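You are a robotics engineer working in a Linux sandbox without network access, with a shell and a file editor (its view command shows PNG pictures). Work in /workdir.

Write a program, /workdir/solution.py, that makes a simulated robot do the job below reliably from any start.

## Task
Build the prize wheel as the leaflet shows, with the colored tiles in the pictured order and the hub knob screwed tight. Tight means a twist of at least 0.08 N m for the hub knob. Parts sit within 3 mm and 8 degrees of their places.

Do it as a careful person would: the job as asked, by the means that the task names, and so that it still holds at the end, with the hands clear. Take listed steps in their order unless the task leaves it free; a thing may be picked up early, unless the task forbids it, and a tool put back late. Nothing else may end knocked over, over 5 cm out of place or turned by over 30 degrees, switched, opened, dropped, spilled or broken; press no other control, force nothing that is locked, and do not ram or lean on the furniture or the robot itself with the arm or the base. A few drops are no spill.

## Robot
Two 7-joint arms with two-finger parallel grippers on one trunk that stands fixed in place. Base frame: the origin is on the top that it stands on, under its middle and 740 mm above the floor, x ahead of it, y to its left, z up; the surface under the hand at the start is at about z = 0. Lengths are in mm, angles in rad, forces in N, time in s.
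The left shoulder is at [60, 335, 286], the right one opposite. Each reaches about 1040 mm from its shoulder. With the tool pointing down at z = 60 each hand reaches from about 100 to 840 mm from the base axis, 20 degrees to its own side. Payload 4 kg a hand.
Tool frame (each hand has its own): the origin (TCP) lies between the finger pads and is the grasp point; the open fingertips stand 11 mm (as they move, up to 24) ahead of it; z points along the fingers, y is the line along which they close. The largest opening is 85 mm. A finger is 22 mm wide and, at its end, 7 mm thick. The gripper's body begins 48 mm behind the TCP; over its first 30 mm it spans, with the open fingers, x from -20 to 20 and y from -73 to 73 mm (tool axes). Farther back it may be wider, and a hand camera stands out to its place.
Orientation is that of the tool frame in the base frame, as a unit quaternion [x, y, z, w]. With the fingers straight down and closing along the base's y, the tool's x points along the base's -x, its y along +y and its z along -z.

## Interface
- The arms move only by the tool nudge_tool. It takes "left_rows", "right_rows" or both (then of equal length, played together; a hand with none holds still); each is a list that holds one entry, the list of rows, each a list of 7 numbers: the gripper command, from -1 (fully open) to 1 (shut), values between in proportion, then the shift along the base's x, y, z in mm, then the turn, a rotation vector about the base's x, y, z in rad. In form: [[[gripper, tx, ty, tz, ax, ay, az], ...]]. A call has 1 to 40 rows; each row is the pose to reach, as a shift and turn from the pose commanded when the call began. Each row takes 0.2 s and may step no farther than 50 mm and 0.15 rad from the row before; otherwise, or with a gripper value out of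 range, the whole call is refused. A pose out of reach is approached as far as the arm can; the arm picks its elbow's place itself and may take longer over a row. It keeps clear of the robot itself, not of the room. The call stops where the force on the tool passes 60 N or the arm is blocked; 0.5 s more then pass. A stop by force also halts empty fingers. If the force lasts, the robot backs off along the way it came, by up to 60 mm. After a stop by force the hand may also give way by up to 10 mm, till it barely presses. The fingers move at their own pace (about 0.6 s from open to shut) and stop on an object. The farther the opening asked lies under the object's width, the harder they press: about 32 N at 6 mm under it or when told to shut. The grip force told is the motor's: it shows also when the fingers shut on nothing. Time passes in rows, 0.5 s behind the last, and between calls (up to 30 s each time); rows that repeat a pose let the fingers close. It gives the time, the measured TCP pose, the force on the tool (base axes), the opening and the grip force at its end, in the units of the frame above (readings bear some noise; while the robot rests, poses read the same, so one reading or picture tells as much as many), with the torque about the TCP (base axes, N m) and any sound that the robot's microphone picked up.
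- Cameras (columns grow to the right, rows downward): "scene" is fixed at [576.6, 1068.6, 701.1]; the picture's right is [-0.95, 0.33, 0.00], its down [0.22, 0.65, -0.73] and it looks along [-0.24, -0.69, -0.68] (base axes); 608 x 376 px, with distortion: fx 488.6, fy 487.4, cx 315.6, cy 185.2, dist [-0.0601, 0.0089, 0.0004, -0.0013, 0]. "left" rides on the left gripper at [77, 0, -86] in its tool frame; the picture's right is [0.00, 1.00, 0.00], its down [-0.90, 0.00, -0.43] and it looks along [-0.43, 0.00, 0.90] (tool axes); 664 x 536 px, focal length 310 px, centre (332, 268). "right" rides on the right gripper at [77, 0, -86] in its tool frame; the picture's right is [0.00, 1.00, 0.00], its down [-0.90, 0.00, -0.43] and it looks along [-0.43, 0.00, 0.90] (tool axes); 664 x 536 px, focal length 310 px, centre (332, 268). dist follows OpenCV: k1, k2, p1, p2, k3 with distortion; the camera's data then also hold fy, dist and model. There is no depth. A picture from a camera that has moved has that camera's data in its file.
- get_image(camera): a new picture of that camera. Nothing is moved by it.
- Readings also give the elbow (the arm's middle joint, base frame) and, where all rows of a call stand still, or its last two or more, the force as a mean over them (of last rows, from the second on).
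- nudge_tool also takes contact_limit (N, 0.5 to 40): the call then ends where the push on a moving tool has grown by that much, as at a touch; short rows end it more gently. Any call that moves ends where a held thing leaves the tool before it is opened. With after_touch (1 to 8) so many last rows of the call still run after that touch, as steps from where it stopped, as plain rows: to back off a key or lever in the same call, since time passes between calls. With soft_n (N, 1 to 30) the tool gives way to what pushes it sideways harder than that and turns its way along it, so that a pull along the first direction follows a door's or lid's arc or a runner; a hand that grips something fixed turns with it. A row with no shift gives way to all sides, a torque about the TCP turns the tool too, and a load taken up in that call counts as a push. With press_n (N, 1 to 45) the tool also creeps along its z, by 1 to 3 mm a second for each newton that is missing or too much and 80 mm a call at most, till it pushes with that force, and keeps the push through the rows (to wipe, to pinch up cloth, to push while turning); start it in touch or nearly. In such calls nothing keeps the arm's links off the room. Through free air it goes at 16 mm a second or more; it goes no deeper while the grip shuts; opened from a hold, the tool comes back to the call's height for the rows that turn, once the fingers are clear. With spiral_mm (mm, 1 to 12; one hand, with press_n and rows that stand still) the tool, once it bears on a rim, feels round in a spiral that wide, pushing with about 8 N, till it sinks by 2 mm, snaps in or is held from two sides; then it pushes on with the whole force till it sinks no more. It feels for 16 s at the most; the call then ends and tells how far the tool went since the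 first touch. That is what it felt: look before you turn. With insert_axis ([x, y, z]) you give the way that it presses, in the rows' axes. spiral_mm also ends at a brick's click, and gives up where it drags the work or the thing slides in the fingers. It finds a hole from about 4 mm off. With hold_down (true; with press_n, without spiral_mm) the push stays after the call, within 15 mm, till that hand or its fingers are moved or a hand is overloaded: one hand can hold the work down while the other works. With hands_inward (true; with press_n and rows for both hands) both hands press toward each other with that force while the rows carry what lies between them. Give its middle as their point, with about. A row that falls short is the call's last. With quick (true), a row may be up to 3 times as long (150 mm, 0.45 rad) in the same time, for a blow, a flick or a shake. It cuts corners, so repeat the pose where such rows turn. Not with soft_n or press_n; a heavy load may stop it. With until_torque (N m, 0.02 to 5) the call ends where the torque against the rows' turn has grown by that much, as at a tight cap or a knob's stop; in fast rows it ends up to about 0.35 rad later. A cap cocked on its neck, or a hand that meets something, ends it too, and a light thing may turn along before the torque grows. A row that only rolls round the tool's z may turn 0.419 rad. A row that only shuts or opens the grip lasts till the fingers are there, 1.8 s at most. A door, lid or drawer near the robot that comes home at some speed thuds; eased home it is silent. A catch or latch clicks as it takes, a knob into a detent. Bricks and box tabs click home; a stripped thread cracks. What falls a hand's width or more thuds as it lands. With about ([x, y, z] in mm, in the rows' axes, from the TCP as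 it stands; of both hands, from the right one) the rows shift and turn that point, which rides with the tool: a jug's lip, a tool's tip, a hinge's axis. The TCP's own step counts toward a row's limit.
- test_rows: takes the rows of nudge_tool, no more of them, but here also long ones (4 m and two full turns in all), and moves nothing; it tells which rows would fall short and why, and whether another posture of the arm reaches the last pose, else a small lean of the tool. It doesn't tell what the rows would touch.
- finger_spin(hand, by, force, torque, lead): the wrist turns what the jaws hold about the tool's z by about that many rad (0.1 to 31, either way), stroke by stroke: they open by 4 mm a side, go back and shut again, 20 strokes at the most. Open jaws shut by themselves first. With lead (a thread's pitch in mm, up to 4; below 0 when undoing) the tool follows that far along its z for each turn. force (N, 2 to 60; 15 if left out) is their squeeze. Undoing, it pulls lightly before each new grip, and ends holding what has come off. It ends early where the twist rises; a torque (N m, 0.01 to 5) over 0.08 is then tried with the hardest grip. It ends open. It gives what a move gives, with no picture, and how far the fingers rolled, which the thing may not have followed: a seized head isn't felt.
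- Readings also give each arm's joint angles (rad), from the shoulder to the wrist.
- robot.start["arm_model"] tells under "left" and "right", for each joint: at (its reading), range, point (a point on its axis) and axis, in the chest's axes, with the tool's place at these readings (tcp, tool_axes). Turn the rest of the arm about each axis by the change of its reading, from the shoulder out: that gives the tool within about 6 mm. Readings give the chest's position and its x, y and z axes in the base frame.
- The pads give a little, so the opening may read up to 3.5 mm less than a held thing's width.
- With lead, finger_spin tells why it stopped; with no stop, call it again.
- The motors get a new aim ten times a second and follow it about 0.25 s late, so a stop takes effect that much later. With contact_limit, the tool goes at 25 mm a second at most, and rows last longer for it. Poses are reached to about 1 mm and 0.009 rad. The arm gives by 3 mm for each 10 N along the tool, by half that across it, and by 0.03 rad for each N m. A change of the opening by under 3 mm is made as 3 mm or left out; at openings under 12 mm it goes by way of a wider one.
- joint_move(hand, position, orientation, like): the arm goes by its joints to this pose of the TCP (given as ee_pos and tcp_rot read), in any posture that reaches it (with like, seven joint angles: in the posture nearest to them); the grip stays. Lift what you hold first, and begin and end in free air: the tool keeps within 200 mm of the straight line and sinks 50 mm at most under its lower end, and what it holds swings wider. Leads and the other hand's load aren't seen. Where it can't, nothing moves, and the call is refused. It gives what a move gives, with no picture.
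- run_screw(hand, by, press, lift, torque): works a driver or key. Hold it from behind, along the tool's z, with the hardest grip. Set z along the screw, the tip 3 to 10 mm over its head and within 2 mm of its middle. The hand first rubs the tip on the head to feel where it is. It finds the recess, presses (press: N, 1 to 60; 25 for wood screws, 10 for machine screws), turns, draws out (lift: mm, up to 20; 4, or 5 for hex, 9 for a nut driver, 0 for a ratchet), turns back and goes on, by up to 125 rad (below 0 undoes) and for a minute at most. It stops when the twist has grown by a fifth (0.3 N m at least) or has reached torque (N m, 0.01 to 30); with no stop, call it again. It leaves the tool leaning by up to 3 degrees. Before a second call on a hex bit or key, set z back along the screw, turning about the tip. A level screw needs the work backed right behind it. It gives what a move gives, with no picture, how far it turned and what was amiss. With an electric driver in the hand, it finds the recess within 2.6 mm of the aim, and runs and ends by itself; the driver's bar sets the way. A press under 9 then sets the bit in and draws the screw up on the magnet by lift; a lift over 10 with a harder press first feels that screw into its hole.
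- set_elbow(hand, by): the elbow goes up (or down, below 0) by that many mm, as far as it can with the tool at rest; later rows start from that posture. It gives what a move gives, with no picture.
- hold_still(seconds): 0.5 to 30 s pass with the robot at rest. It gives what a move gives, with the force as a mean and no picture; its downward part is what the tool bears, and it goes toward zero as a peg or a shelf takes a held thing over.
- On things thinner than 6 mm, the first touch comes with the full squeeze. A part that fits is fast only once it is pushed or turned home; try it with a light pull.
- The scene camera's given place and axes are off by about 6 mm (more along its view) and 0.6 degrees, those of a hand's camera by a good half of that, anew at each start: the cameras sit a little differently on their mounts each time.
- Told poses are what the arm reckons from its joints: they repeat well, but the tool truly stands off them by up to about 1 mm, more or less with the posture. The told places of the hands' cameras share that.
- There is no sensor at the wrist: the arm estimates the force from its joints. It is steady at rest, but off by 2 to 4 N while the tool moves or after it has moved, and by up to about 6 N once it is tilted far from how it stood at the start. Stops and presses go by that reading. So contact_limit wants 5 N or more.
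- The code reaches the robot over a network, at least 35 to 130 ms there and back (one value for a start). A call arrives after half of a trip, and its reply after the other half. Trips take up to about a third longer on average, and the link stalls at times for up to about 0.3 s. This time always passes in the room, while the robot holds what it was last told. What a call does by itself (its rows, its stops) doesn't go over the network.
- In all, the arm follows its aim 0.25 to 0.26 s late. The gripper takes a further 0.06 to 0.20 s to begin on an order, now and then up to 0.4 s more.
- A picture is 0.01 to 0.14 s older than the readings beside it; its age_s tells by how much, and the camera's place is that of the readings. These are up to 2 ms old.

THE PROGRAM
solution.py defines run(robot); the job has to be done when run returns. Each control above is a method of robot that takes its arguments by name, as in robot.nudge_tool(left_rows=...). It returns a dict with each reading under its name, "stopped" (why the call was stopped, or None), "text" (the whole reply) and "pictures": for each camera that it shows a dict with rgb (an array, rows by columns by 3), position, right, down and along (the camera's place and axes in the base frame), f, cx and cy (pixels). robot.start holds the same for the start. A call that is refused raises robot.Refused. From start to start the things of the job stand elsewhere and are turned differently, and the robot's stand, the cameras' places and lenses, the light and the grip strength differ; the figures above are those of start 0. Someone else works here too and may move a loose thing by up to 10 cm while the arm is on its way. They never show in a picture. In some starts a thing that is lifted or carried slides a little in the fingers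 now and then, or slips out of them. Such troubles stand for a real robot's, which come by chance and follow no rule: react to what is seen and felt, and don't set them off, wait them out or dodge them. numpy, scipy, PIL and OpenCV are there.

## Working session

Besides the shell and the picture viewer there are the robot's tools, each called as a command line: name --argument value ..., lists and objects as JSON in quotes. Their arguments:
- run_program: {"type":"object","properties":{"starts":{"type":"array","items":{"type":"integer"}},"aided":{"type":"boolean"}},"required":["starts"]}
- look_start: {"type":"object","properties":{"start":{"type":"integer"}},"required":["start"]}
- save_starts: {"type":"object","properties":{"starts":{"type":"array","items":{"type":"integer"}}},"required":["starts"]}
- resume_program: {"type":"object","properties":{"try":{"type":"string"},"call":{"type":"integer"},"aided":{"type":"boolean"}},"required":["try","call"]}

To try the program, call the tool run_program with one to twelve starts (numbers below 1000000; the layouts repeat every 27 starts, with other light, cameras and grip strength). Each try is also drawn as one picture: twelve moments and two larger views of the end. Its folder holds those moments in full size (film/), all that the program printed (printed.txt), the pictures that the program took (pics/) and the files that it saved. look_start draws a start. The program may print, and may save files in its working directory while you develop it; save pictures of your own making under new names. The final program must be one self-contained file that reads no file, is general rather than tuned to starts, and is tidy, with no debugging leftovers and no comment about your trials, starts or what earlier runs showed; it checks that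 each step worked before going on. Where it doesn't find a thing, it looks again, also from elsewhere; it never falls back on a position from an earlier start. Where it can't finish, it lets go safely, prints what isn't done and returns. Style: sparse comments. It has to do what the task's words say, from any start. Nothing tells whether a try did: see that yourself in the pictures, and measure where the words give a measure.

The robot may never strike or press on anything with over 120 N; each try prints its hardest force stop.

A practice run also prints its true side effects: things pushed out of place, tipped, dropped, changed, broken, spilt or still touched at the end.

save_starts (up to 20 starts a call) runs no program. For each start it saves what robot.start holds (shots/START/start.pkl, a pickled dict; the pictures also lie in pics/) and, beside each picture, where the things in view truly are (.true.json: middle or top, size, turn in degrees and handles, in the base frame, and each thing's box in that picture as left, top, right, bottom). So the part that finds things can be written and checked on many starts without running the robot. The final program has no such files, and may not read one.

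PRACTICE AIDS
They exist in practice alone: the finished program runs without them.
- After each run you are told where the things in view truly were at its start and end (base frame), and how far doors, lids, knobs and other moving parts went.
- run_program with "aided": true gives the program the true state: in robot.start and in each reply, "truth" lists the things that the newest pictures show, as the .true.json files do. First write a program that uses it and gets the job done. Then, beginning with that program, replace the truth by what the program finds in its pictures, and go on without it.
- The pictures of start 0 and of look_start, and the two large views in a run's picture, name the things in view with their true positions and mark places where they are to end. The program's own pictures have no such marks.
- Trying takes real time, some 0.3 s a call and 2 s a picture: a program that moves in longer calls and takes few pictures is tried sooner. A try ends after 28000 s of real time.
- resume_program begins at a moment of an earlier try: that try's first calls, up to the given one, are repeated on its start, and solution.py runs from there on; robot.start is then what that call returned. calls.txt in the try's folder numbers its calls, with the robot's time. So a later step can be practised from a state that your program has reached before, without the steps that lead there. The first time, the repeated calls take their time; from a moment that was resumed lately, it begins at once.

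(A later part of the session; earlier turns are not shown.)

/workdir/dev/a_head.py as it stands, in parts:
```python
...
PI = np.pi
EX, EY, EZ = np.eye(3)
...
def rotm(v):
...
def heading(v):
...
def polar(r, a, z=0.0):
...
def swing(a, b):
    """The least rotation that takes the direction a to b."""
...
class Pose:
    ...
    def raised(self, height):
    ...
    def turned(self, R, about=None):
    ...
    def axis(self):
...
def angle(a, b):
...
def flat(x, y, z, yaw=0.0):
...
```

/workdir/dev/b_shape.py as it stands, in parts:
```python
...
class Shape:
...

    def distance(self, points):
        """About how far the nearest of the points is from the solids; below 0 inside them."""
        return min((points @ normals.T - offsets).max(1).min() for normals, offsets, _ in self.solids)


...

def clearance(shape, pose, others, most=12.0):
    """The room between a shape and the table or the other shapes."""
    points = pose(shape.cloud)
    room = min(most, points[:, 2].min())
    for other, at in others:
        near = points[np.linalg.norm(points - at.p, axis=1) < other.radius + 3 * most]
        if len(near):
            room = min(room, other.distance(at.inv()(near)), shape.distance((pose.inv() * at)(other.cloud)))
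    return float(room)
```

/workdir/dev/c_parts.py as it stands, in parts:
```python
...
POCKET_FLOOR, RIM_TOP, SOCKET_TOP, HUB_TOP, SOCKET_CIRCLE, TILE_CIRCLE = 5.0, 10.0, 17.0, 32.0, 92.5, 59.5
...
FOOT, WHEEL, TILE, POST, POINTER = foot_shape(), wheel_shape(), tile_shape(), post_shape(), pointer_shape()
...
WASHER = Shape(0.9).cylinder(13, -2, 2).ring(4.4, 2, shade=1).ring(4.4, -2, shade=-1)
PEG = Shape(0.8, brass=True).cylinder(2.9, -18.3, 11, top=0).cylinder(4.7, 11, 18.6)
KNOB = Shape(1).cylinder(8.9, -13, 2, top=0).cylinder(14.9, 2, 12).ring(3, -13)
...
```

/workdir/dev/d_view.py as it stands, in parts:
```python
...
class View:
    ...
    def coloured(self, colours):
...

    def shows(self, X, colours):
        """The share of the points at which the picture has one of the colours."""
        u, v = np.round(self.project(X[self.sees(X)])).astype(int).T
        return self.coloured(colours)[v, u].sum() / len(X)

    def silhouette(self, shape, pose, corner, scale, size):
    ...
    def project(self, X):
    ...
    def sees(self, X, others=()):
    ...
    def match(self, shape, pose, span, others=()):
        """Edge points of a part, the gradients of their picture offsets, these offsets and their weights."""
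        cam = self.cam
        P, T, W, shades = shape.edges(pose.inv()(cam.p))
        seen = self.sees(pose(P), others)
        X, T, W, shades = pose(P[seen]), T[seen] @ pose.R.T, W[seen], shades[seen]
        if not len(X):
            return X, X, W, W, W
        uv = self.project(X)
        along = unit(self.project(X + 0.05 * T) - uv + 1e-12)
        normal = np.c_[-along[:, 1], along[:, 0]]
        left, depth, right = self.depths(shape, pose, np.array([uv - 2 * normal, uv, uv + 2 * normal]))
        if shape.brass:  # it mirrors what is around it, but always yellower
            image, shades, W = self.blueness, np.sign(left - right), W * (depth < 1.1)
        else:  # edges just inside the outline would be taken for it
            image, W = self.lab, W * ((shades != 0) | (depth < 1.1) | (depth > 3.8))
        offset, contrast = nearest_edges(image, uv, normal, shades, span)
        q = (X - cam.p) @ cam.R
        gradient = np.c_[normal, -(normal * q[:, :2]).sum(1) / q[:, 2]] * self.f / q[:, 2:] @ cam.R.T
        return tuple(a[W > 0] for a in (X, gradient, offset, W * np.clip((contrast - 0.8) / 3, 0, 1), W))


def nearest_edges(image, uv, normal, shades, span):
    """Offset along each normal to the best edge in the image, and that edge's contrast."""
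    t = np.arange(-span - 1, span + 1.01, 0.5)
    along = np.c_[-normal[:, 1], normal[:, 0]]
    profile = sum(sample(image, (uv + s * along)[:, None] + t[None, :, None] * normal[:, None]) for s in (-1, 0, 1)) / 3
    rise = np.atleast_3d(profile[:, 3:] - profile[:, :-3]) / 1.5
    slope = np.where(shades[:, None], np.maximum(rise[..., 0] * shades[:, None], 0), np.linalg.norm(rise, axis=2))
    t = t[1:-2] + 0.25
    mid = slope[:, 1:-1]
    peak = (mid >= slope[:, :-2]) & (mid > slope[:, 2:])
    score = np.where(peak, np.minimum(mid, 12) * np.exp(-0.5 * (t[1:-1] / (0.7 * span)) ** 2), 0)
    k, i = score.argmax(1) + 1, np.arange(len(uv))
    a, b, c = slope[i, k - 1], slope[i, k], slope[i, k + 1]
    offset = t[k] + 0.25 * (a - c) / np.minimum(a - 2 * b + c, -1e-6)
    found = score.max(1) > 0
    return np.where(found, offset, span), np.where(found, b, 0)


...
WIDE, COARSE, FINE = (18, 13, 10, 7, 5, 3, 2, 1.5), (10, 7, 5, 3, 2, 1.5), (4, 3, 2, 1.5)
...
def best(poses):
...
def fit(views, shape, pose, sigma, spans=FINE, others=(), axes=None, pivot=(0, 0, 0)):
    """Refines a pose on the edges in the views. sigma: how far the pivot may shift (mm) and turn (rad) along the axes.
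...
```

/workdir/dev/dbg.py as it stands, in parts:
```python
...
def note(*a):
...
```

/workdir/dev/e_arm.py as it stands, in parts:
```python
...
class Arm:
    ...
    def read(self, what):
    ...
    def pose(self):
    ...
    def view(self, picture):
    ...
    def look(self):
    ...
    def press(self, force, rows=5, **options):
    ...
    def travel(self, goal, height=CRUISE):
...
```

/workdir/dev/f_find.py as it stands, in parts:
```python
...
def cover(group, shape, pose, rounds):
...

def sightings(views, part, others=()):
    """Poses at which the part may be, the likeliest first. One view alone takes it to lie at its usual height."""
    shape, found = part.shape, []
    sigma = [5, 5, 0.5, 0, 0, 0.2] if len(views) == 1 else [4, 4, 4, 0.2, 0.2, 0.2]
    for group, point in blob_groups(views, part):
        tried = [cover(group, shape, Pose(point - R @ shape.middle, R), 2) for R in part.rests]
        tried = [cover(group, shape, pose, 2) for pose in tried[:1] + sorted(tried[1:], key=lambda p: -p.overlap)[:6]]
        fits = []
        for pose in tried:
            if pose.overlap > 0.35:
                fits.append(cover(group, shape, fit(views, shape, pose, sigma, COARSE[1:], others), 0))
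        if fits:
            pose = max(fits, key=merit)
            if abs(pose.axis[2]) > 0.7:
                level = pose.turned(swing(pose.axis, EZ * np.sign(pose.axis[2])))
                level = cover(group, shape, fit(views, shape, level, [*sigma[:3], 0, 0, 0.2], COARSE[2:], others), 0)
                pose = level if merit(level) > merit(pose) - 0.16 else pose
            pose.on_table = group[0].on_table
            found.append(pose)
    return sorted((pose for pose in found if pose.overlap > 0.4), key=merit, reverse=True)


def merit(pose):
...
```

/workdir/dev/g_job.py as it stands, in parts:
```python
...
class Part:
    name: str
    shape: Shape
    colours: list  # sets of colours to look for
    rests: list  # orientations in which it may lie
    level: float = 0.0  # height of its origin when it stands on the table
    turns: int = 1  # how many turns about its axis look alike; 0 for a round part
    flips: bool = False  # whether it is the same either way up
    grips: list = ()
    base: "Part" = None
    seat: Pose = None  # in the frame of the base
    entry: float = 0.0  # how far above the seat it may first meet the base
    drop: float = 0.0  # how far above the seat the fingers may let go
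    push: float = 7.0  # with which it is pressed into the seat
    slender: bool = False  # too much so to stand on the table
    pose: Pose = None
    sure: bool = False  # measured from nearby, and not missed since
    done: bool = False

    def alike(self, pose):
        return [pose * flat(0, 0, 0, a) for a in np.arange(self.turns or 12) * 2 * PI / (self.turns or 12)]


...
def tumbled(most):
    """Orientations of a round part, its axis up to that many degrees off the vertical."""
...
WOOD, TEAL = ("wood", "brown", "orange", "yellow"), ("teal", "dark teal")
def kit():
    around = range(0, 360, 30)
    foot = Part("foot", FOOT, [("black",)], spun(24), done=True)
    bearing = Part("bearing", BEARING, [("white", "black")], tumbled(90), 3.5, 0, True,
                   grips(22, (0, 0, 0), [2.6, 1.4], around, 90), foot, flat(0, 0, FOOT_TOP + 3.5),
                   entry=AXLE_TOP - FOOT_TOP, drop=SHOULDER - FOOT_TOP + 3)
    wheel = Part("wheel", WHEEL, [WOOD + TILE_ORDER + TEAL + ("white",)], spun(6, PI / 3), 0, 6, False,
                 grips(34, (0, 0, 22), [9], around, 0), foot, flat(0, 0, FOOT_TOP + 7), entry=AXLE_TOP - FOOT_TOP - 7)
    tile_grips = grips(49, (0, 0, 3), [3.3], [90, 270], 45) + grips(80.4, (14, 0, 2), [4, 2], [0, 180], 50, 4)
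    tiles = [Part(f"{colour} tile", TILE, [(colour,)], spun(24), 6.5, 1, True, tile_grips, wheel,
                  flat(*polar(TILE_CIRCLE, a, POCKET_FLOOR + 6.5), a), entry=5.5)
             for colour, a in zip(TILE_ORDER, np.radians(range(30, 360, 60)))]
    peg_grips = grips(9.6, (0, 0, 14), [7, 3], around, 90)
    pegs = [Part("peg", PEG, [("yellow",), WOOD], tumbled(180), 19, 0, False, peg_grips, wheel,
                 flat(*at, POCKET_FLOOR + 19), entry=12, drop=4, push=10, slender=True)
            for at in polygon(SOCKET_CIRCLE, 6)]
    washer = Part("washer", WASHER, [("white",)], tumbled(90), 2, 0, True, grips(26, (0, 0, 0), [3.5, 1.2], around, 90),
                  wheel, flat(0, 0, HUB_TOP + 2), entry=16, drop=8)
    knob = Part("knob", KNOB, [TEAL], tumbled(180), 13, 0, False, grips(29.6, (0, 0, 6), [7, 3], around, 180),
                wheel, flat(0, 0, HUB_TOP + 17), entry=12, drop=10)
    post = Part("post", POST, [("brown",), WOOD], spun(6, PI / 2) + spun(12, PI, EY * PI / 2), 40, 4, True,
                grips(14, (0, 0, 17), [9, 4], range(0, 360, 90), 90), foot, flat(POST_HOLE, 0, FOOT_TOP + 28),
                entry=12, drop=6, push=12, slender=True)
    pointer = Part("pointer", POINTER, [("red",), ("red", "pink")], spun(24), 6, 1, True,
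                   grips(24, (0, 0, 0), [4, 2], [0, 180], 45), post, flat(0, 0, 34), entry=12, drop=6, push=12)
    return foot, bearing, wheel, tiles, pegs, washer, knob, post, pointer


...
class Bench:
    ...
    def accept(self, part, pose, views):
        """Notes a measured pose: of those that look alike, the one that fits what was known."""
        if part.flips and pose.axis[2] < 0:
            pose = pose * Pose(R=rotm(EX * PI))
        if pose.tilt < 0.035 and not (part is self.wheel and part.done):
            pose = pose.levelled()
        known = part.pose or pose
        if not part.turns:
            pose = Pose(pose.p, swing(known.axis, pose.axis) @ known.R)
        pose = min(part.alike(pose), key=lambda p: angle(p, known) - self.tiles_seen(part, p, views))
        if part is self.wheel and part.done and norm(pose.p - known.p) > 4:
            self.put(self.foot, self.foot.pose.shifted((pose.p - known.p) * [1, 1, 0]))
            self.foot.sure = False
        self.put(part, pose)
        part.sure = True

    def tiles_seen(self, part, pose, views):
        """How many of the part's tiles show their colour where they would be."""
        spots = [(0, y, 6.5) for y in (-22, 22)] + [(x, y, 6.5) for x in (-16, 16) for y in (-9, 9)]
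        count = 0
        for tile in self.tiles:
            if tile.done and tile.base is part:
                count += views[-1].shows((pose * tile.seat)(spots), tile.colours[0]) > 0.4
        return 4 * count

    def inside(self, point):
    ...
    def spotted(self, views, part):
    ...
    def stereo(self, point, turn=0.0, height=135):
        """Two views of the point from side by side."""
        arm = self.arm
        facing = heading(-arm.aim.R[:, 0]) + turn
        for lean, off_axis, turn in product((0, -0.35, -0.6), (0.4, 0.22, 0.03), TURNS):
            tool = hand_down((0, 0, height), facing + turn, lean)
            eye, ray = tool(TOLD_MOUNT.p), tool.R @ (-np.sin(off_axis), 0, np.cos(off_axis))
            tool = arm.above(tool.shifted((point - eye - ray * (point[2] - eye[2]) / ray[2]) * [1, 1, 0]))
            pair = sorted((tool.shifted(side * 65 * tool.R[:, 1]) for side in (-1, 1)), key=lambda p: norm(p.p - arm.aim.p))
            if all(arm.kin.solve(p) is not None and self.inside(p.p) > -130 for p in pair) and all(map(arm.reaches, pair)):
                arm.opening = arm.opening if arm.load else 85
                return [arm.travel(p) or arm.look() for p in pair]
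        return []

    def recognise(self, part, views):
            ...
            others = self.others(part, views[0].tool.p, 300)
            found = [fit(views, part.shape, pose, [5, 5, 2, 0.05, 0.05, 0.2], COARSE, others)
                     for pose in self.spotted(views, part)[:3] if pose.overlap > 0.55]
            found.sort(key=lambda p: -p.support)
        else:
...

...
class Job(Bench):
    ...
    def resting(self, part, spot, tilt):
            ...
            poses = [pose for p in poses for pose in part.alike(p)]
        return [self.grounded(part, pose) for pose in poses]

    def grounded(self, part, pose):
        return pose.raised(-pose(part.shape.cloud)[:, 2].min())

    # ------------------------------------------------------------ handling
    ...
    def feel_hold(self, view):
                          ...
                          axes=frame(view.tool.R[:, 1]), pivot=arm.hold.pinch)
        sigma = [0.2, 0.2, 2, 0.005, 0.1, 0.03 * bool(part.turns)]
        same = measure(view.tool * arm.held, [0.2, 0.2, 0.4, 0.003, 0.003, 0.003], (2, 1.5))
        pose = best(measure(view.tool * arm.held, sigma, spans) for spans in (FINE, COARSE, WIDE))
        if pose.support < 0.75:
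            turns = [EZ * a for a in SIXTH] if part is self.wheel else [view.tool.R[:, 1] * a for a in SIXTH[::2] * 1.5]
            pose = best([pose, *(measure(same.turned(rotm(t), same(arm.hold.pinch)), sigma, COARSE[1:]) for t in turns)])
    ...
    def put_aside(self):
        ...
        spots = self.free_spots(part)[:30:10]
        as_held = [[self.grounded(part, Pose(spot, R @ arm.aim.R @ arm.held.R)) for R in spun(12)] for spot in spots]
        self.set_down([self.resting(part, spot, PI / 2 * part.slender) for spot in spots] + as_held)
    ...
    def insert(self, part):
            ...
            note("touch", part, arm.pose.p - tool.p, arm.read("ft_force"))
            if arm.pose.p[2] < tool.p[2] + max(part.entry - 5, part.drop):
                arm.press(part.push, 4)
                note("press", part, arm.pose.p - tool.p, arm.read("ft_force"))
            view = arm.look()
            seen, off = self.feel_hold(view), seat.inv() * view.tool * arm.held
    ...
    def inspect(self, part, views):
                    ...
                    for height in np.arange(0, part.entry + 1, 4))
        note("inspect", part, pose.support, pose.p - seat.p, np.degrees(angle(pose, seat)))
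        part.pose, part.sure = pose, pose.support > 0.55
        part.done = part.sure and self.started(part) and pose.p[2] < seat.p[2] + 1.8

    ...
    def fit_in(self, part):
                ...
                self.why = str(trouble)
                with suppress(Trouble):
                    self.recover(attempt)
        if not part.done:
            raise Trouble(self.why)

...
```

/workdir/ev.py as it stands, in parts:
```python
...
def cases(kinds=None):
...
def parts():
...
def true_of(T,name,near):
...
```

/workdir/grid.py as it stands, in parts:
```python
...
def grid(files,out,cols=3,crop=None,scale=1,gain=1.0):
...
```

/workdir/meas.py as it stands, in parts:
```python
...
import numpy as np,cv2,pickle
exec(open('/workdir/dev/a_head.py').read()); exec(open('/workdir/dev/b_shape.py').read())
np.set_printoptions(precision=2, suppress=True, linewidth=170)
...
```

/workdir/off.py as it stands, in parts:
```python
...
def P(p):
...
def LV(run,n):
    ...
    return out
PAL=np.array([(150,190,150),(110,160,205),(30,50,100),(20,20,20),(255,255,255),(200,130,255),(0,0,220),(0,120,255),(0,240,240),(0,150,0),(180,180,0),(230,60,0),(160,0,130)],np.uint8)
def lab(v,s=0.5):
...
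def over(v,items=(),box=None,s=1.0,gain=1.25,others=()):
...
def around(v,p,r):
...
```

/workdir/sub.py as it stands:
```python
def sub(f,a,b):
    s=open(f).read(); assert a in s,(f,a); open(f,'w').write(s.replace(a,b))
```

```bash
cd /workdir; grep -v "confirm" runs/025_start0/log.txt | cut -c1-190 | sed -n 1,140p; cat t1.py
```

```text
[0 v0] CHECKPOINT 177 yellow tile
[0 v0] plan yellow tile 5.27 [ 0.    1.56 20.85] yaw 90.0 tilt 175.0 49
[246 v3] held yellow tile [446.92 345.    58.07] yaw 3.5 tilt 1.5 sup 0.97/146 [-0.23  0.25  0.02] [0.04 1.64 0.17]
[248 v4] held yellow tile [445.84 345.31  44.5 ] yaw 4.0 tilt 0.1 sup 0.99/145 [ 0.18  0.09 -0.36] [-0.01 -0.02 -0.03]
[252 v4] touch yellow tile [-0.01  0.02 -0.14] [-2.1, -4.1, 4.8]
[256 v5] seated yellow tile [-0.55 -0.08 -0.92] 0.66
[256 v5] CHECKPOINT 197 purple tile
[256 v5] plan purple tile 4.47 [ 0.    0.   20.92] yaw -90.0 tilt 180.0 49
[271 v8] held purple tile [411.62 395.36  58.91] yaw 64.2 tilt 0.5 sup 0.83/145 [-0.69 -0.33 -0.6 ] [ 0.08  0.63 -0.27]
[272 v9] held purple tile [412.33 395.54  44.43] yaw 64.3 tilt 1.4 sup 0.86/143 [-0.16 -0.24  0.51] [-0.01 -1.36  0.01]
[276 v9] touch purple tile [ 0.61 -0.56 -1.65] [-1.6, 0.3, 0.3]
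[279 v10] seated purple tile [ 0.95 -0.77  1.21] 0.46
[279 v10] CHECKPOINT 216 green tile
[279 v10] plan green tile 10.94 [-0.   -2.59 21.57] yaw -90.0 tilt 155.0 49
[293 v13] held green tile [354.37 390.59  58.49] yaw 123.9 tilt 0.1 sup 0.74/149 [-0.09 -0.06 -0.51] [ 0.   -0.06 -0.08]
[295 v14] held green tile [353.78 390.28  45.23] yaw 124.1 tilt 0.1 sup 0.92/149 [ 0.14 -0.02 -0.21] [ 0.    0.04 -0.23]
[299 v14] touch green tile [ 0.81 -0.06 -1.31] [-1.1, -3.1, 3.5]
[303 v15] seated green tile [ 0.21 -0.01  0.07] 0.71
[303 v15] CHECKPOINT 235 orange tile
[303 v15] plan orange tile 11.09 [ 0.    2.59 21.57] yaw 90.0 tilt 155.0 49
[319 v18] held orange tile [328.01 337.95  57.92] yaw -176.4 tilt 0.4 sup 0.84/149 [-1.06  0.11  0.27] [0.05 0.35 0.5 ]
[321 v19] held orange tile [327.87 335.97  44.25] yaw -175.9 tilt 0.4 sup 0.72/147 [-0.08  0.15  0.22] [ 0.15 -0.27 -0.07]
[324 v19] touch orange tile [ 0.64  0.11 -1.18] [0.6, -1.6, 3.1]
[328 v20] seated orange tile [0.64 0.02 0.06] 0.67
[328 v20] CHECKPOINT 254 peg
[328 v20] plan peg 2.60 [ 0.    0.   31.29] yaw -30.0 tilt 180.0 9.60
[344 v23] held peg [311.2  286.24  76.37] yaw 35.7 tilt 0.2 sup 0.75/102 [-1.2  -0.05  0.6 ] [ 0.03 -0.18 -0.  ]
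[345 v24] held peg [310.99 286.76  63.18] yaw 35.7 tilt 0.3 sup 0.65/104 [-0.74  0.    1.01] [-0.03 -0.16 -0.  ]
[348 v24] touch peg [ 0.79 -0.27 -2.19] [-1.7, -0.6, 0.8]
[354 v24] tamp touch peg [ 0.63 -0.23 -2.38]
[356 v24] tamp peg 10 [ 0.83 -0.23 -3.68] [-2.1, -0.2, 10.1]
[358 v24] tamp peg 20 [ 1.23 -0.53 -4.08] [-3.7, -2.4, 19.6]
[362 v25] seated peg [-0.34  0.23 -0.36] 0.00
[362 v25] CHECKPOINT 279 peg
[362 v25] plan peg 2.60 [ 0.    0.   31.29] yaw 30.0 tilt 180.0 9.60
[376 v28] held peg [397.16 249.23  76.29] yaw 6.5 tilt 1.5 sup 0.79/105 [-1.18 -0.12  0.74] [ 0.   -1.53  0.  ]
[378 v29] held peg [398.31 249.13  63.7 ] yaw 6.5 tilt 0.7 sup 0.77/105 [-0.34  0.    0.73] [-0.08 -0.7   0.  ]
[381 v29] touch peg [1.3 0.3 6.3] [-1.5, -3.2, 0.7]
[382 v29] press peg [2.  0.4 5.1] [-2.6, -2.7, 7.1]
[389 v29] tamp touch peg [-0.5  -0.19 -1.92]
[391 v29] tamp peg 10 [  0.5    0.01 -25.72] [-2.1, -2.5, -0.7]
[394 v29] tamp peg 20 [  2.4   -0.79 -29.72] [-3.1, -0.6, 21.2]
[397 v30] seated peg [ 0.8   0.87 -0.01] 0.00
[397 v30] CHECKPOINT 305 peg
[397 v30] plan peg 2.57 [ 0.    0.   31.29] yaw 60.0 tilt 180.0 9.60
[412 v33] held peg [471.89 303.81  76.45] yaw 7.3 tilt 0.9 sup 0.56/104 [-1.34 -0.02  0.75] [ 0.04  0.86 -0.  ]
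[414 v34] held peg [472.12 305.19  62.73] yaw 7.3 tilt 0.4 sup 0.73/102 [-1.04  0.01  0.72] [ 0.01 -0.41  0.  ]
[417 v34] touch peg [-0.09  0.48 -1.39] [-0.2, -2.0, 1.2]
[423 v34] tamp touch peg [ 0.24  0.37 -1.51]
[425 v34] tamp peg 10 [ 1.64  0.77 -2.61] [-1.6, -1.8, 9.1]
[427 v34] tamp peg 20 [ 3.04  0.87 -3.11] [-2.5, -0.5, 20.4]
[431 v35] seated peg [ 0.8   0.51 -0.14] 0.00
[431 v35] CHECKPOINT 330 peg
[431 v35] plan peg 2.62 [ 0.    0.   31.29] yaw 90.0 tilt 180.0 9.60
[444 v38] held peg [459.77 398.06  76.21] yaw 38.7 tilt 2.0 sup 0.56/108 [-0.59  0.27  0.88] [-0.03  1.99 -0.  ]
[446 v39] held peg [458.73 398.84  62.78] yaw 38.7 tilt 3.8 sup 0.57/106 [0.3  0.08 0.39] [-0.07  3.78  0.  ]
[450 v39] touch peg [ 0.23  0.89 -1.97] [-1.6, -3.0, 0.4]
[456 v39] tamp touch peg [ 0.87 -0.1  -1.49]
[458 v39] tamp peg 10 [ 2.07  0.4  -2.69] [-1.1, -4.3, 10.7]
[461 v39] tamp peg 20 [ 2.77 -0.1  -3.19] [-1.6, -3.2, 19.3]
[464 v40] seated peg [ 0.3   1.06 -0.14] 0.00
[464 v40] CHECKPOINT 355 peg
[464 v40] plan peg 2.60 [ 0.    0.   31.29] yaw 120.0 tilt 180.0 9.60
[476 v43] held peg [375.07 430.96  75.3 ] yaw 38.3 tilt 0.8 sup 0.77/103 [-1.16  0.14  1.  ] [-0.06 -0.89 -0.  ]
[478 v44] held peg [373.59 432.17  62.43] yaw 38.3 tilt 3.3 sup 0.53/106 [0.62 0.17 0.82] [-0.18  3.19  0.  ]
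[482 v44] touch peg [ 0.44  0.01 -1.49] [-0.8, 0.5, -0.2]
[488 v44] tamp touch peg [ 0.33  0.31 -1.56]
[490 v44] tamp peg 10 [ 1.23  0.41 -2.76] [-0.9, 1.1, 9.6]
[492 v44] tamp peg 20 [ 2.63  1.31 -3.56] [-1.5, 0.1, 21.2]
[496 v45] seated peg [-0.4   0.71 -0.23] 0.00
[496 v45] CHECKPOINT 380 peg
[496 v45] plan peg 2.64 [ 0.    0.   31.29] yaw 120.0 tilt 180.0 9.60
[509 v48] held peg [301.51 373.71  76.29] yaw 7.7 tilt 1.2 sup 0.89/104 [-0.83  0.03  0.23] [ 0.    1.23 -0.  ]
[511 v49] held peg [301.67 375.03  62.62] yaw 7.7 tilt 0.4 sup 0.68/103 [-0.47  0.01 -0.23] [ 0.01 -0.45  0.  ]
[515 v49] touch peg [ 0.54 -0.26 -1.59] [1.0, -0.1, 0.9]
[520 v49] tamp touch peg [ 1.31  0.34 -0.69]
[523 v49] tamp peg 10 [ 1.61  0.54 -1.39] [-2.3, 0.4, 11.2]
[525 v49] tamp peg 20 [ 1.91  0.54 -2.19] [-2.5, 0.0, 20.4]
[528 v50] seated peg [-0.09  0.95 -0.21] 0.00
[528 v50] CHECKPOINT 405 washer
[528 v50] plan washer 1.99 [ 0.    0.   22.67] yaw -30.0 tilt 180.0 26
[545 v53] held washer [387.38 340.2   90.11] yaw 37.9 tilt 7.6 sup 0.89/122 [ 0.01 -0.02  0.38] [ 0.01  7.48 -0.  ]
[547 v54] held washer [387.98 340.78  78.21] yaw 37.7 tilt 0.5 sup 0.81/119 [ 0.41  0.09 -0.67] [0.04 0.48 0.  ]
[550 v54] touch washer [0.28 0.48 1.16] [-1.0, -0.3, 1.3]
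[554 v55] seated washer [-1.21  0.27  0.34] 0.00
[554 v55] CHECKPOINT 424 knob
[554 v55] plan knob 0.02 [ 0.    0.   22.62] yaw 30.0 tilt 180.0 29.60
[568 v58] held knob [387.72 341.95 100.99] yaw 7.6 tilt 1.3 sup 0.74/112 [-0.72 -0.07  0.54] [-0.03 -1.11 -0.  ]
[569 v59] held knob [388.37 341.11  88.92] yaw 7.6 tilt 0.2 sup 0.68/116 [-0.18 -0.01  0.24] [-0.02 -0.   -0.  ]
[572 v59] touch knob [ 0.13 -0.13  7.91] [0.5, -2.5, 0.7]
[574 v59] press knob [ 0.13 -0.23  7.71] [-1.5, -2.9, 8.2]
[635 v59]     left finger_spin {'hand': 'left', 'by': 15.0, 'force': 15, 'torque': 0.12, 'lead': 1.0} F [-1.3, -1.4, -0.5] gap 43.90 ['fingers rolled: 14.992', 'strokes: 6']
[635 v59] spin knob [-0.53 -0.54  2.61]
[699 v60]     left finger_spin {'hand': 'left', 'by': 15.0, 'force': 15, 'torque': 0.12, 'lead': 1.0} F [-0.5, 0.3, -0.8] gap 43.90 ['fingers rolled: 14.835', 'strokes: 6']
[699 v60] spin knob [-0.33 -0.74  0.61]
[751 v61]     left finger_spin {'hand': 'left', 'by': 15.0, 'force': 15, 'torque': 0.12, 'lead': 1.0} F [-0.2, -1.8, -1.8] gap 43.90 ['fingers rolled: 7.697', 'strokes: 5', 'stopped: the twi
[751 v61] spin knob [-0.33 -0.74 -0.59]
[755 v63] seated knob [-0.53  0.67 -0.5 ] 0.00
[755 v63] CHECKPOINT 450 post
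[755 v63] plan post 1.19 [-1.33  0.   32.23] yaw 180.0 tilt 175.0 14
[770 v66] held post [279.57 270.99  72.27] yaw -148.1 tilt 0.0 sup 0.87/144 [-0.72 -0.    1.03] [-0.13  0.22  0.76]
[771 v67] held post [280.02 272.71  59.24] yaw -147.1 tilt 0.2 sup 0.82/142 [-0.34 -0.01  0.51] [-0.03  0.23  0.09]
[775 v67] touch post [-0.08 -0.37 -0.51] [-1.0, 0.6, 0.2]
[780 v67] tamp touch post [0.24 0.24 7.87]
[782 v67] tamp post 10 [ 0.84 -0.16  8.07] [-0.8, -0.9, 9.7]
[784 v67] tamp post 20 [ 1.84 -0.16  4.87] [-0.5, -0.6, 17.8]
[787 v67] tamp post 30 [ 2.44 -0.26  2.07] [-2.5, 1.2, 31.4]
[791 v68] seated post [0. 0. 0.] 0.00
[795 v70] recognise post True [243.43 237.4   12.22] yaw -121.2 tilt 75.5
[795 v70] plan post 16.63 [15.68 -0.   21.27] yaw -0.0 tilt 125.0 14
[809 v72]     unreachable [197.99  88.34  60.67] yaw 60.0 tilt 125.0 [-0.74  0.76 -1.03  2.41  0.62  0.56  1.5 ] [ 0.08  0.91  0.    2.45 -1.27  0.88  0.25] left hand would fall short: row 6
[809 v72] TROUBLE there is no way to set the post down
[811 v72] TROUBLE there is no way to bring the post to its place
[812 v72] TROUBLE there is no way to bring the post to its place
[813 v72] TROUBLE there is no way to bring the post to its place
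[814 v72] TROUBLE there is no way to bring the post to its place
[815 v72] TROUBLE the post is not in its place
from off import *
ims=[]
peg=kit()[4][0]
for ns in [(45,46,47,48),(49,50,51,52),(55,56,57,58)]:
    vs=[LV('028',n) for n in ns]
    f=sightings(vs[:2],peg)[0]
    ax=unit(f.axis*[1,1,0])*np.cos(0.06)+EZ*np.sin(0.06)
    p=Pose([*f.p[:2],4.0],swing(f.axis,ax)@f.R)
    g=fit(vs,PEG,p,[3,3,0,0,0,0.2],COARSE); h=fit(vs,PEG,g,[3,3,3,0.1,0.1,0.2],FINE)
    print(P(f),'|',P(g),'|',P(h))
    for v in vs[3:]:
        b=around(v,g.p,52); b=(b[0]+25,b[1],b[2]-25,b[3])
        ims+=[over(v,[(PEG,g)],b,4,1.2)]
        v.rgb=np.dstack([np.clip(v.blueness*5+200,0,255).astype(np.uint8)]*3); ims+=[over(v,[],b,4,1)]
for run,n in [('026',4),('026',5),('026',7),('028',4),('025',33),('025',38)]:
    v=LV(run,n); p=v.tool*Pose([0,0,31.29],hand_down([0,0,0],0).R).inv()
    b=around(v,p.p,52); b=(b[0]+25,b[1],b[2]-25,b[3])
    v.rgb=np.dstack([np.clip(v.blueness*5+200,0,255).astype(np.uint8)]*3); ims+=[over(v,[],b,4,1)]
grid(ims,'v/a.png',6)
for run,ns in [('026',[4,5,6,7,9,10,12,13,14,15,17,18,38,39,40,41,44,45]),('028',[4,5,7,8,24,25,27,28,30,31]),('025',[23,24,28,29,33,34,38,39,43,44,48,49])]:
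  for n in ns:
    v=LV(run,n); p=v.tool*Pose([0,0,31.29],hand_down([0,0,0],0).R).inv()
    same=fit([v],PEG,p,[0.2,0.2,0.4,0.003,0.003,0.003],(2,1.5),axes=v.tool.R,pivot=(0,0,14))
    r=[fit([v],PEG,p,[0.2,0.2,2,0.005,0.1,0],sp,axes=v.tool.R,pivot=(0,0,14)) for sp in (FINE,COARSE)]
    print(run,n,f'{same.support:.2f}',*[f'| {g.support:.2f} z{(g((0,0,14))-p((0,0,14)))[2]:.1f} t{np.degrees(rotv(g.R@p.R.T)@v.tool.R[:,1]):.1f}' for g in r])
```

```bash
cd /workdir; python3 - <<'E'
from sub import sub
sub('dev/d_view.py','''        if shape.brass:  # it mirrors what is around it, but always yellower''','''        if shape.brass and abs(pose.axis[2]) < 0.7:  # lying, it mirrors the table, but yellower''')
E
cat > t1.py <<'E'
from off import *
ims=[]
K=kit(); pegs=K[4]
for n in (50,55,62,63,68,69):
    v=LV('025',n)
    th=[(nm,Pose(p,R)) for nm,p,R in v.d['things']]
    W=[p for nm,p in th if nm=='wheel'][0]
    W=fit([v],WHEEL,W,[5,5,.8,.005,.005,.15],COARSE)
    row=[]
    for k,peg in enumerate(pegs):
        seat=W*peg.seat
        sigma=[0.7,0.7,2,0.01,0.01,0]
        g=best(fit([v],PEG,seat.raised(h),sigma,COARSE[2:],[(WHEEL,W)]) for h in (0,4,8,12))
        g0=fit([v],PEG,seat,sigma,COARSE[2:],[(WHEEL,W)])
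        row.append(f'{g.support:.2f}/{g.count} z{(g.p-seat.p)[2]:.1f} ({g0.support:.2f})')
        u=v.project(seat((0,0,8)))
        if (u>30).all() and (u<v.size-30).all(): ims.append(over(v,[(PEG,g)],around(v,seat((0,0,8)),30),3,1.2,[(WHEEL,W)]))
        else: ims.append(np.zeros((180,180,3),np.uint8))
    print(n,P(W),row)
grid(ims,'v/a.png',6)
E
python3 t1.py
```

```text
50 [387.58 340.22  24.54] yaw -142.1 tilt 0.3 sup 0.65/485 ['0.82/100 z-1.6 (0.82)', '0.00/0 z0.0 (0.00)', '0.00/0 z0.0 (0.00)', '0.00/6 z1.7 (0.00)', '0.71/97 z-0.9 (0.71)', '0.70/86 z-1.9 (0.70)']
55 [387.95 340.83  24.94] yaw -142.2 tilt 0.4 sup 0.72/768 ['0.83/102 z-0.7 (0.83)', '0.19/96 z-2.9 (0.19)', '0.77/78 z-1.3 (0.77)', '0.54/81 z-1.9 (0.54)', '0.60/107 z1.4 (0.54)', '0.78/107 z0.0 (0.78)']
62 [388.18 340.95  24.69] yaw -142.4 tilt 0.2 sup 0.64/673 ['0.67/100 z-1.1 (0.67)', '0.19/69 z11.7 (0.17)', '0.74/95 z-1.8 (0.74)', '0.68/28 z4.0 (0.65)', '0.69/13 z-0.0 (0.69)', '0.00/0 z0.0 (0.00)']
63 [388.14 340.83  24.89] yaw -142.5 tilt 0.2 sup 0.61/714 ['0.60/95 z-0.9 (0.60)', '0.58/66 z7.4 (0.58)', '0.65/92 z-1.5 (0.65)', '0.68/72 z-0.6 (0.68)', '0.70/103 z0.1 (0.70)', '0.00/0 z0.0 (0.00)']
68 [387.88 340.54  25.02] yaw -142.5 tilt 0.1 sup 0.73/416 ['0.79/70 z-0.9 (0.79)', '0.29/92 z-1.9 (0.29)', '0.00/0 z0.0 (0.00)', '0.00/0 z0.0 (0.00)', '0.00/0 z0.0 (0.00)', '0.56/89 z-1.6 (0.56)']
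69 [387.67 340.9   24.82] yaw -142.4 tilt 0.1 sup 0.64/517 ['0.91/86 z-0.3 (0.91)', '0.15/77 z2.1 (0.14)', '0.00/0 z0.0 (0.00)', '0.00/0 z0.0 (0.00)', '0.64/95 z-1.3 (0.64)', '0.45/83 z-1.4 (0.45)']
```

View /workdir/v/a.png

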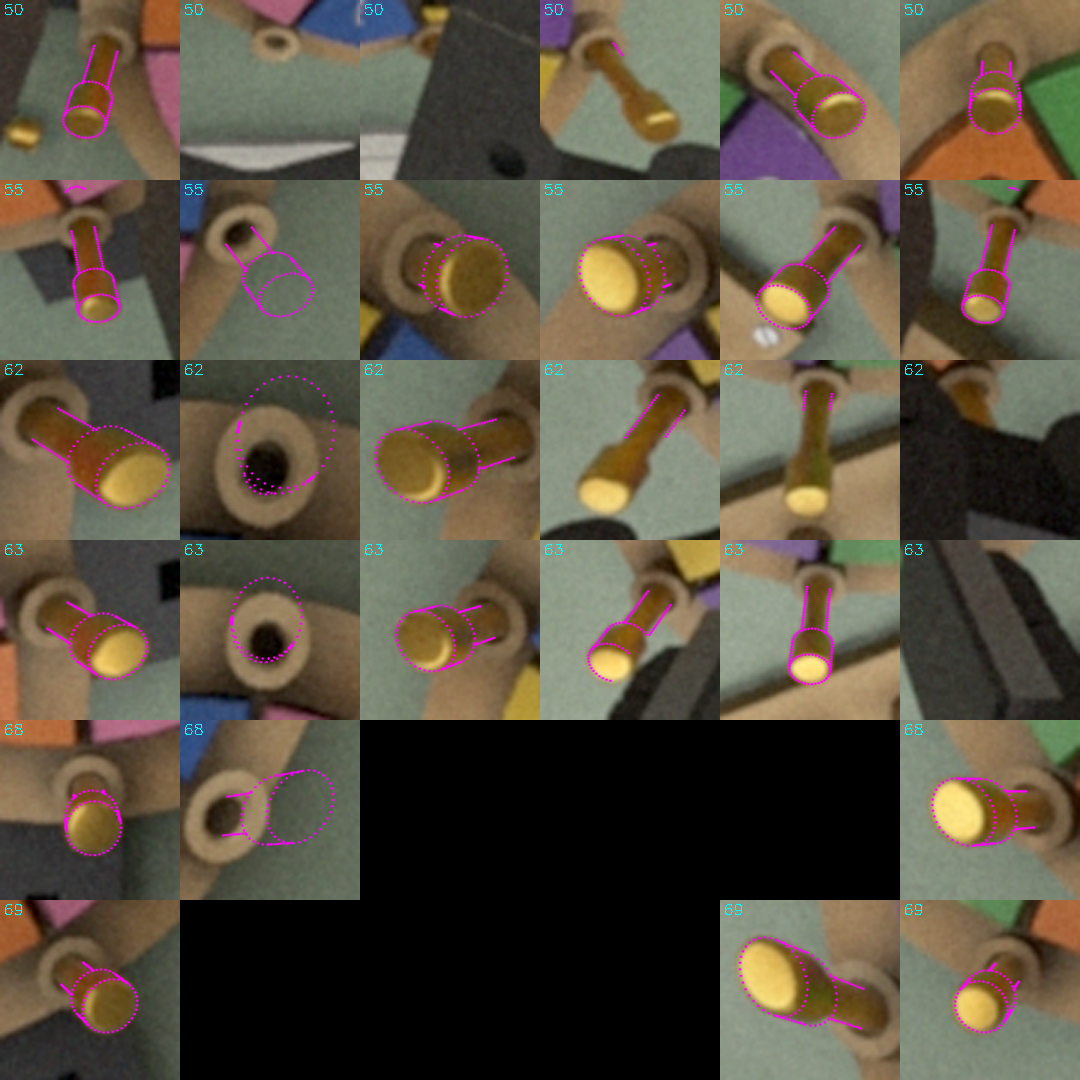

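```bash
cd /workdir; python3 - <<'E'
from sub import sub
sub('dev/d_view.py','''    def shows(self, X, colours):
        """The share of the points at which the picture has one of the colours."""
        u, v = np.round(self.project(X[self.sees(X)])).astype(int).T
        return self.coloured(colours)[v, u].sum() / len(X)
''','''    def shows(self, shape, pose, colours):
        """The number of pixels in the shape's outline that have one of the colours, and of all in it."""
        mask = self.silhouette(shape, pose, np.zeros(2), 1, self.size) & self.unhidden
        return np.array([np.count_nonzero(mask & self.coloured(colours)), np.count_nonzero(mask)])
''')
sub('dev/d_view.py','''def nearest_edges(''','''def colour_share(views, shape, pose, colours):
    hits, pixels = sum(view.shows(shape, pose, colours) for view in views)
    return hits / max(pixels, 60)


def nearest_edges(''')
sub('dev/g_job.py','''        spots = [(0, y, 6.5) for y in (-22, 22)] + [(x, y, 6.5) for x in (-16, 16) for y in (-9, 9)]
        count = 0
        for tile in self.tiles:
            if tile.done and tile.base is part:
                count += views[-1].shows((pose * tile.seat)(spots), tile.colours[0]) > 0.4
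        return 4 * count
''','''        return sum(colour_share(views, TILE, pose * tile.seat, tile.colours[0]) > 0.4
                   for tile in self.tiles if tile.done and tile.base is part)
''')
sub('dev/g_job.py','''angle(p, known) - self.tiles_seen(part, p, views))''','''angle(p, known) - 4 * self.tiles_seen(part, p, views))''')
E
cat > t1.py <<'E'
from off import *
ims=[]
K=kit(); pegs=K[4]
for n in (50,55,62,63,68,69):
    v=LV('025',n)
    th=[(nm,Pose(p,R)) for nm,p,R in v.d['things']]
    W=[p for nm,p in th if nm=='wheel'][0]
    W=fit([v],WHEEL,W,[5,5,.8,.005,.005,.15],COARSE)
    row=[]
    for k,peg in enumerate(pegs):
        seat=W*peg.seat
        row.append(f"{colour_share([v],PEG,seat,('yellow',)):.2f}/{colour_share([v],PEG,seat,('yellow','orange')):.2f}")
    print(n,row, [f"{colour_share([v],TILE,W*t.seat,t.colours[0]):.2f}" for t in K[3]], f"{colour_share([v],WASHER,W*K[5].seat,('white',)):.2f} {colour_share([v],KNOB,W*K[6].seat,TEAL):.2f}")
    ims.append(lab(v,0.55))
grid(ims,'v/a.png',3)
E
python3 t1.py
```

```text
50 ['0.50/0.66', '0.00/0.00', '0.00/0.00', '0.05/0.13', '0.64/0.67', '0.65/0.82'] ['0.83', '0.62', '0.20', '0.69', '0.83', '0.93'] 0.17 0.00Traceback (most recent call last):
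  File "/workdir/t1.py", line 14, in <module>
    ims.append(lab(v,0.55))
               ~~~^^^^^^^^
  File "/workdir/off.py", line 28, in lab
    im=PAL[v.labels]; im[v.unhidden==0]//=3
       ~~~^^^^^^^^^^
IndexError: index 13 is out of bounds for axis 0 with size 13
```

```bash
cd /workdir; sed -i 's/(180,180,0),(230,60,0)/(180,180,0),(90,90,0),(230,60,0)/' off.py; python3 t1.py
```

```text
50 ['0.50/0.66', '0.00/0.00', '0.00/0.00', '0.05/0.13', '0.64/0.67', '0.65/0.82'] ['0.83', '0.62', '0.20', '0.69', '0.83', '0.93'] 0.17 0.00
55 ['0.32/0.62', '0.00/0.04', '0.68/0.74', '0.67/0.71', '0.63/0.66', '0.56/0.65'] ['0.89', '0.82', '0.99', '0.77', '0.72', '0.92'] 0.91 0.00
62 ['0.50/0.75', '0.01/0.04', '0.67/0.75', '0.61/0.72', '0.28/0.34', '0.00/0.00'] ['0.98', '0.86', '0.87', '0.49', '0.47', '0.66'] 0.02 0.89
63 ['0.49/0.72', '0.00/0.10', '0.53/0.68', '0.61/0.69', '0.42/0.47', '0.00/0.00'] ['0.98', '0.85', '0.91', '0.62', '0.63', '0.70'] 0.02 0.92
68 ['0.56/0.72', '0.00/0.01', '0.00/0.00', '0.00/0.00', '0.00/0.00', '0.56/0.65'] ['0.98', '0.78', '0.00', '0.00', '0.79', '0.91'] 0.12 0.71
69 ['0.46/0.74', '0.00/0.01', '0.00/0.00', '0.00/0.00', '0.56/0.65', '0.57/0.70'] ['0.97', '0.79', '0.00', '0.80', '0.85', '0.98'] 0.00 0.97
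```

```bash
cd /workdir; python3 - <<'E'
from sub import sub
g='dev/g_job.py'; f='dev/f_find.py'; b='dev/b_shape.py'
sub(b,'''    def distance(self, points):''','''    def grounded(self, pose):
        return pose.raised(-pose(self.cloud)[:, 2].min())

    def distance(self, points):''')
sub(b,'''


def clearance(''','''

def clearance(''')
sub(g,'''        return [self.grounded(part, pose) for pose in poses]

    def grounded(self, part, pose):
        return pose.raised(-pose(part.shape.cloud)[:, 2].min())
''','''        return [part.shape.grounded(pose) for pose in poses]
''')
sub(g,'self.grounded(part, Pose(spot, R @ arm.aim.R @ arm.held.R))','part.shape.grounded(Pose(spot, R @ arm.aim.R @ arm.held.R))')
sub(f,'''            pose = max(fits, key=merit)
            if abs(pose.axis[2]) > 0.7:
                level = pose.turned(swing(pose.axis, EZ * np.sign(pose.axis[2])))
                level = cover(group, shape, fit(views, shape, level, [*sigma[:3], 0, 0, 0.2], COARSE[2:], others), 0)
                pose = level if merit(level) > merit(pose) - 0.16 else pose
''','''            pose = max(fits, key=merit)
            calm = cover(group, shape, settled(views, part, pose, others), 0)
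            pose = calm if merit(calm) > merit(pose) - 0.16 else pose
''')
sub(f,'''def sightings(views''','''def settled(views, part, pose, others):
    """Fits the nearest pose in which the part would rest on a level surface."""
    tilt = min(part.tilts, key=lambda t: abs(t - pose.tilt))
    pose = pose.turned(swing(pose.axis, polar(np.sin(tilt), heading(pose.axis), np.cos(tilt))))
    pose = fit(views, part.shape, pose, [4, 4, 4 * (len(views) > 1), 0, 0, 0.2], COARSE[2:], others)
    if pose(part.shape.cloud)[:, 2].min() < 3:
        pose = fit(views, part.shape, part.shape.grounded(pose), [4, 4, 0.2, 0, 0, 0.2], COARSE[2:], others)
    return pose


def sightings(views''')
sub(g,'''    push: float = 7.0  # with which it is pressed into the seat
    slender: bool = False  # too much so to stand on the table
''','''    pushes: tuple = (7,)  # with which it is pressed into the seat
    slender: bool = False  # too much so to stand on the table
    tilts: tuple = (0, PI)  # of its axis, when it is at rest
''')
sub(g,'''[("yellow",), WOOD], tumbled(180), 19, 0, False, peg_grips, wheel,
                 flat(*at, POCKET_FLOOR + 19), entry=12, drop=4, push=10, slender=True)''','''[("yellow", "orange"), WOOD], tumbled(180), 19, 0, False, peg_grips, wheel,
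                 flat(*at, POCKET_FLOOR + 19), entry=12, drop=4, pushes=(10, 18), slender=True, tilts=(0, 1.52))''')
sub(g,'entry=12, drop=6, push=12, slender=True)','entry=12, drop=6, pushes=(10, 18), slender=True)')
sub(g,'entry=12, drop=6, push=12)','entry=12, drop=6, pushes=(10, 18))')
sub(g,'''            if arm.pose.p[2] < tool.p[2] + max(part.entry - 5, part.drop):
                arm.press(part.push, 4)
                note("press", part, arm.pose.p - tool.p, arm.read("ft_force"))
''','''            if part.slender or arm.pose.p[2] < tool.p[2] + max(part.entry - 5, part.drop):
                for force in part.pushes:
                    arm.press(force, 5)
                    note("press", part, force, arm.pose.p - tool.p, arm.read("ft_force"))
                    if arm.pose.p[2] < tool.p[2] + 1:
                        break
''')
sub(g,'''        sigma = [0.2, 0.2, 2, 0.005, 0.1, 0.03 * bool(part.turns)]
''','''        swivel = 0 if part in self.pegs else 0.1  # a peg's tip shows too faintly to tell
        sigma = [0.2, 0.2, 2, 0.005, swivel, 0.03 * bool(part.turns)]
''')
sub(g,'''        if pose.support < 0.75:
            turns''','''        if swivel and pose.support < 0.75:
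            turns''')
sub(g,'''        part.pose, part.sure = pose, pose.support > 0.55
''','''        part.pose, part.sure = pose, pose.support > 0.45 and colour_share(views, part.shape, pose, part.colours[0]) > 0.35
''')
sub(g,'''pose.p - seat.p, np.degrees(angle(pose, seat)))''','''colour_share(views, part.shape, pose, part.colours[0]), pose.p - seat.p, np.degrees(angle(pose, seat)))''')
sub(g,'''            found = [fit(views, part.shape, pose, [5, 5, 2, 0.05, 0.05, 0.2], COARSE, others)
                     for pose in self.spotted(views, part)[:3] if pose.overlap > 0.55]
''','''            rough = [pose for pose in self.spotted(views, part)[:3] if pose.overlap > 0.55]
            rough += [pose.turned(rotm(EZ * PI), pose(part.shape.middle)) for pose in rough if part is self.rack]
            sigma = [5, 5, 2, 0.05, 0.05, 0.2] if part is self.wheel else [5, 5, 0.5, 0, 0, 0.2]
            found = [fit(views, part.shape, pose, sigma, COARSE, others) for pose in rough]
''')
sub(g,'''                return [arm.travel(p) or arm.look() for p in pair]
''','''                with suppress(Trouble):
                    return [arm.travel(p) or arm.look() for p in pair]
                break
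''')
E
cat > t1.py <<'E'
from ev import *
import sys
PT=parts()
for run,s,n,name,near,T in cases(sys.argv[1:]):
    vs=[LV(run,n-1),LV(run,n)]
    part=PT[name]; f=sightings(vs,part)
    t=true_of(T,name,near)
    print(s,n,name,'|',' ; '.join(P(x) for x in f[:2]),'| T',t and (t['centre'],t.get('yaw'),t.get('tilt')))
E
cat tr.py; python3 t1.py post knob pointer | cut -c1-260
```

```text
import json,glob
def truth(s):
    out={}
    for c in ['scene','left','right']:
        for t in json.load(open(f'shots/{s}/pics/000_{c}.true.json'))['things']:
            out[(t['name'],tuple(t['centre']))]=t
    return list(out.values())
if __name__=='__main__':
  names={}
  for s in range(27):
    T=truth(s)
    print('==',s, end=' ')
    for t in T:
        names.setdefault(t['name'],set()).add(tuple(t['size']))
        if t['name'] not in('prize tile','brass peg'): print(t['name'].split()[-1],[int(x) for x in t['centre']],int(t['yaw']),t['tilt'],end=' | ')
    print()
  print(names)
1 7 knob | [ 645.53 -263.05   19.91] yaw -0.0 tilt 0.0 sup 0.78/308 iou 0.88 | T None
1 9 post |  | T None
1 9 pointer | [ 454.05 -108.51   22.47] yaw 139.7 tilt 0.0 sup 0.88/507 iou 0.81 ; [ 454.05 -108.51   22.47] yaw 139.7 tilt 0.0 sup 0.88/507 iou 0.81 | T None
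1 11 post |  | T None
10 7 knob | [ 637.4  -258.52   19.46] yaw -0.0 tilt 0.0 sup 0.74/307 iou 0.88 | T None
10 9 post |  | T ([511.0, -160.0, 44.0], 135.0, 0)
10 9 pointer | [454.35 -89.56  21.33] yaw 136.6 tilt 0.0 sup 0.92/534 iou 0.80 ; [454.35 -89.55  21.31] yaw 136.6 tilt 0.0 sup 0.92/534 iou 0.73 | T ([467.0, -101.0, 22.0], 137.0, 0)
10 11 post |  | T ([511.0, -160.0, 44.0], 135.0, 0)
11 14 knob | [371.51 616.65  25.64] yaw -179.3 tilt 139.2 sup 0.91/454 iou 0.90 | T None
11 16 post | [231.24 439.88  43.52] yaw 45.2 tilt 0.0 sup 0.79/479 iou 0.80 | T ([231.0, 440.0, 44.0], -135.0, 0)
11 16 pointer | [172.91 367.54  20.97] yaw -134.7 tilt 0.0 sup 0.77/549 iou 0.88 ; [172.91 367.54  20.97] yaw -134.7 tilt 0.0 sup 0.77/549 iou 0.88 | T None
18 8 knob | [335.54 560.32  20.44] yaw -119.9 tilt 65.7 sup 0.80/393 iou 0.88 | T None
18 10 post | [230.93 440.12  44.62] yaw 43.9 tilt 0.0 sup 0.91/479 iou 0.86 | T None
18 10 pointer | [174.13 393.91  23.89] yaw -135.3 tilt 0.0 sup 0.90/498 iou 0.85 ; [174.13 393.91  23.89] yaw -135.3 tilt 0.0 sup 0.90/498 iou 0.85 | T None
21 7 knob | [360.   604.07  20.31] yaw 71.9 tilt 67.7 sup 0.75/406 iou 0.88 | T None
21 9 post | [231.43 441.19  43.43] yaw 45.4 tilt 0.0 sup 0.83/460 iou 0.74 ; [ 54.42 197.01   2.81] yaw 170.5 tilt 81.7 sup 0.30/526 iou 0.48 | T None
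21 9 pointer | [171.13 381.07  21.34] yaw -135.0 tilt 0.0 sup 0.98/549 iou 0.82 ; [171.13 381.08  21.34] yaw -135.0 tilt 0.0 sup 0.98/548 iou 0.69 | T None
25 10 knob | [307.55 527.67  21.03] yaw 180.0 tilt 180.0 sup 0.76/459 iou 0.87 | T None
25 12 post |  | T None
25 12 pointer | [163.03 384.85  22.72] yaw -133.4 tilt 0.0 sup 0.82/482 iou 0.89 ; [163.04 384.85  22.74] yaw -133.4 tilt 0.0 sup 0.81/486 iou 0.89 | T None
25 14 post |  | T None
3 10 knob | [325.66 554.83  18.51] yaw 1.4 tilt 0.0 sup 0.83/315 iou 0.85 | T None
3 12 post | [231.99 441.2   39.59] yaw 43.2 tilt 0.0 sup 0.68/463 iou 0.85 | T None
3 12 pointer | [168.74 380.93  21.3 ] yaw -135.5 tilt 0.0 sup 0.86/506 iou 0.89 ; [168.74 380.93  21.3 ] yaw -135.5 tilt 0.0 sup 0.86/506 iou 0.89 | T None
4 8 knob | [391.55 600.01   8.31] yaw 0.0 tilt 9.8 sup 0.68/273 iou 0.80 | T None
4 10 post | [231.52 440.22  43.45] yaw 43.5 tilt 0.0 sup 0.91/467 iou 0.86 | T None
4 10 pointer | [158.21 382.28  22.25] yaw -135.6 tilt 0.0 sup 0.98/462 iou 0.87 ; [158.21 382.28  22.25] yaw -135.6 tilt 0.0 sup 0.98/462 iou 0.87 | T None
8 8 knob | [251.73 604.06  11.29] yaw -48.0 tilt 68.1 sup 0.80/386 iou 0.88 | T None
8 10 post | [231.47 441.05  43.09] yaw 45.3 tilt 0.0 sup 0.79/474 iou 0.84 | T None
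8 10 pointer | [178.65 383.57  21.96] yaw -138.7 tilt 0.0 sup 0.76/482 iou 0.88 ; [178.65 383.57  21.96] yaw -138.7 tilt 0.0 sup 0.76/482 iou 0.88 | T None
```

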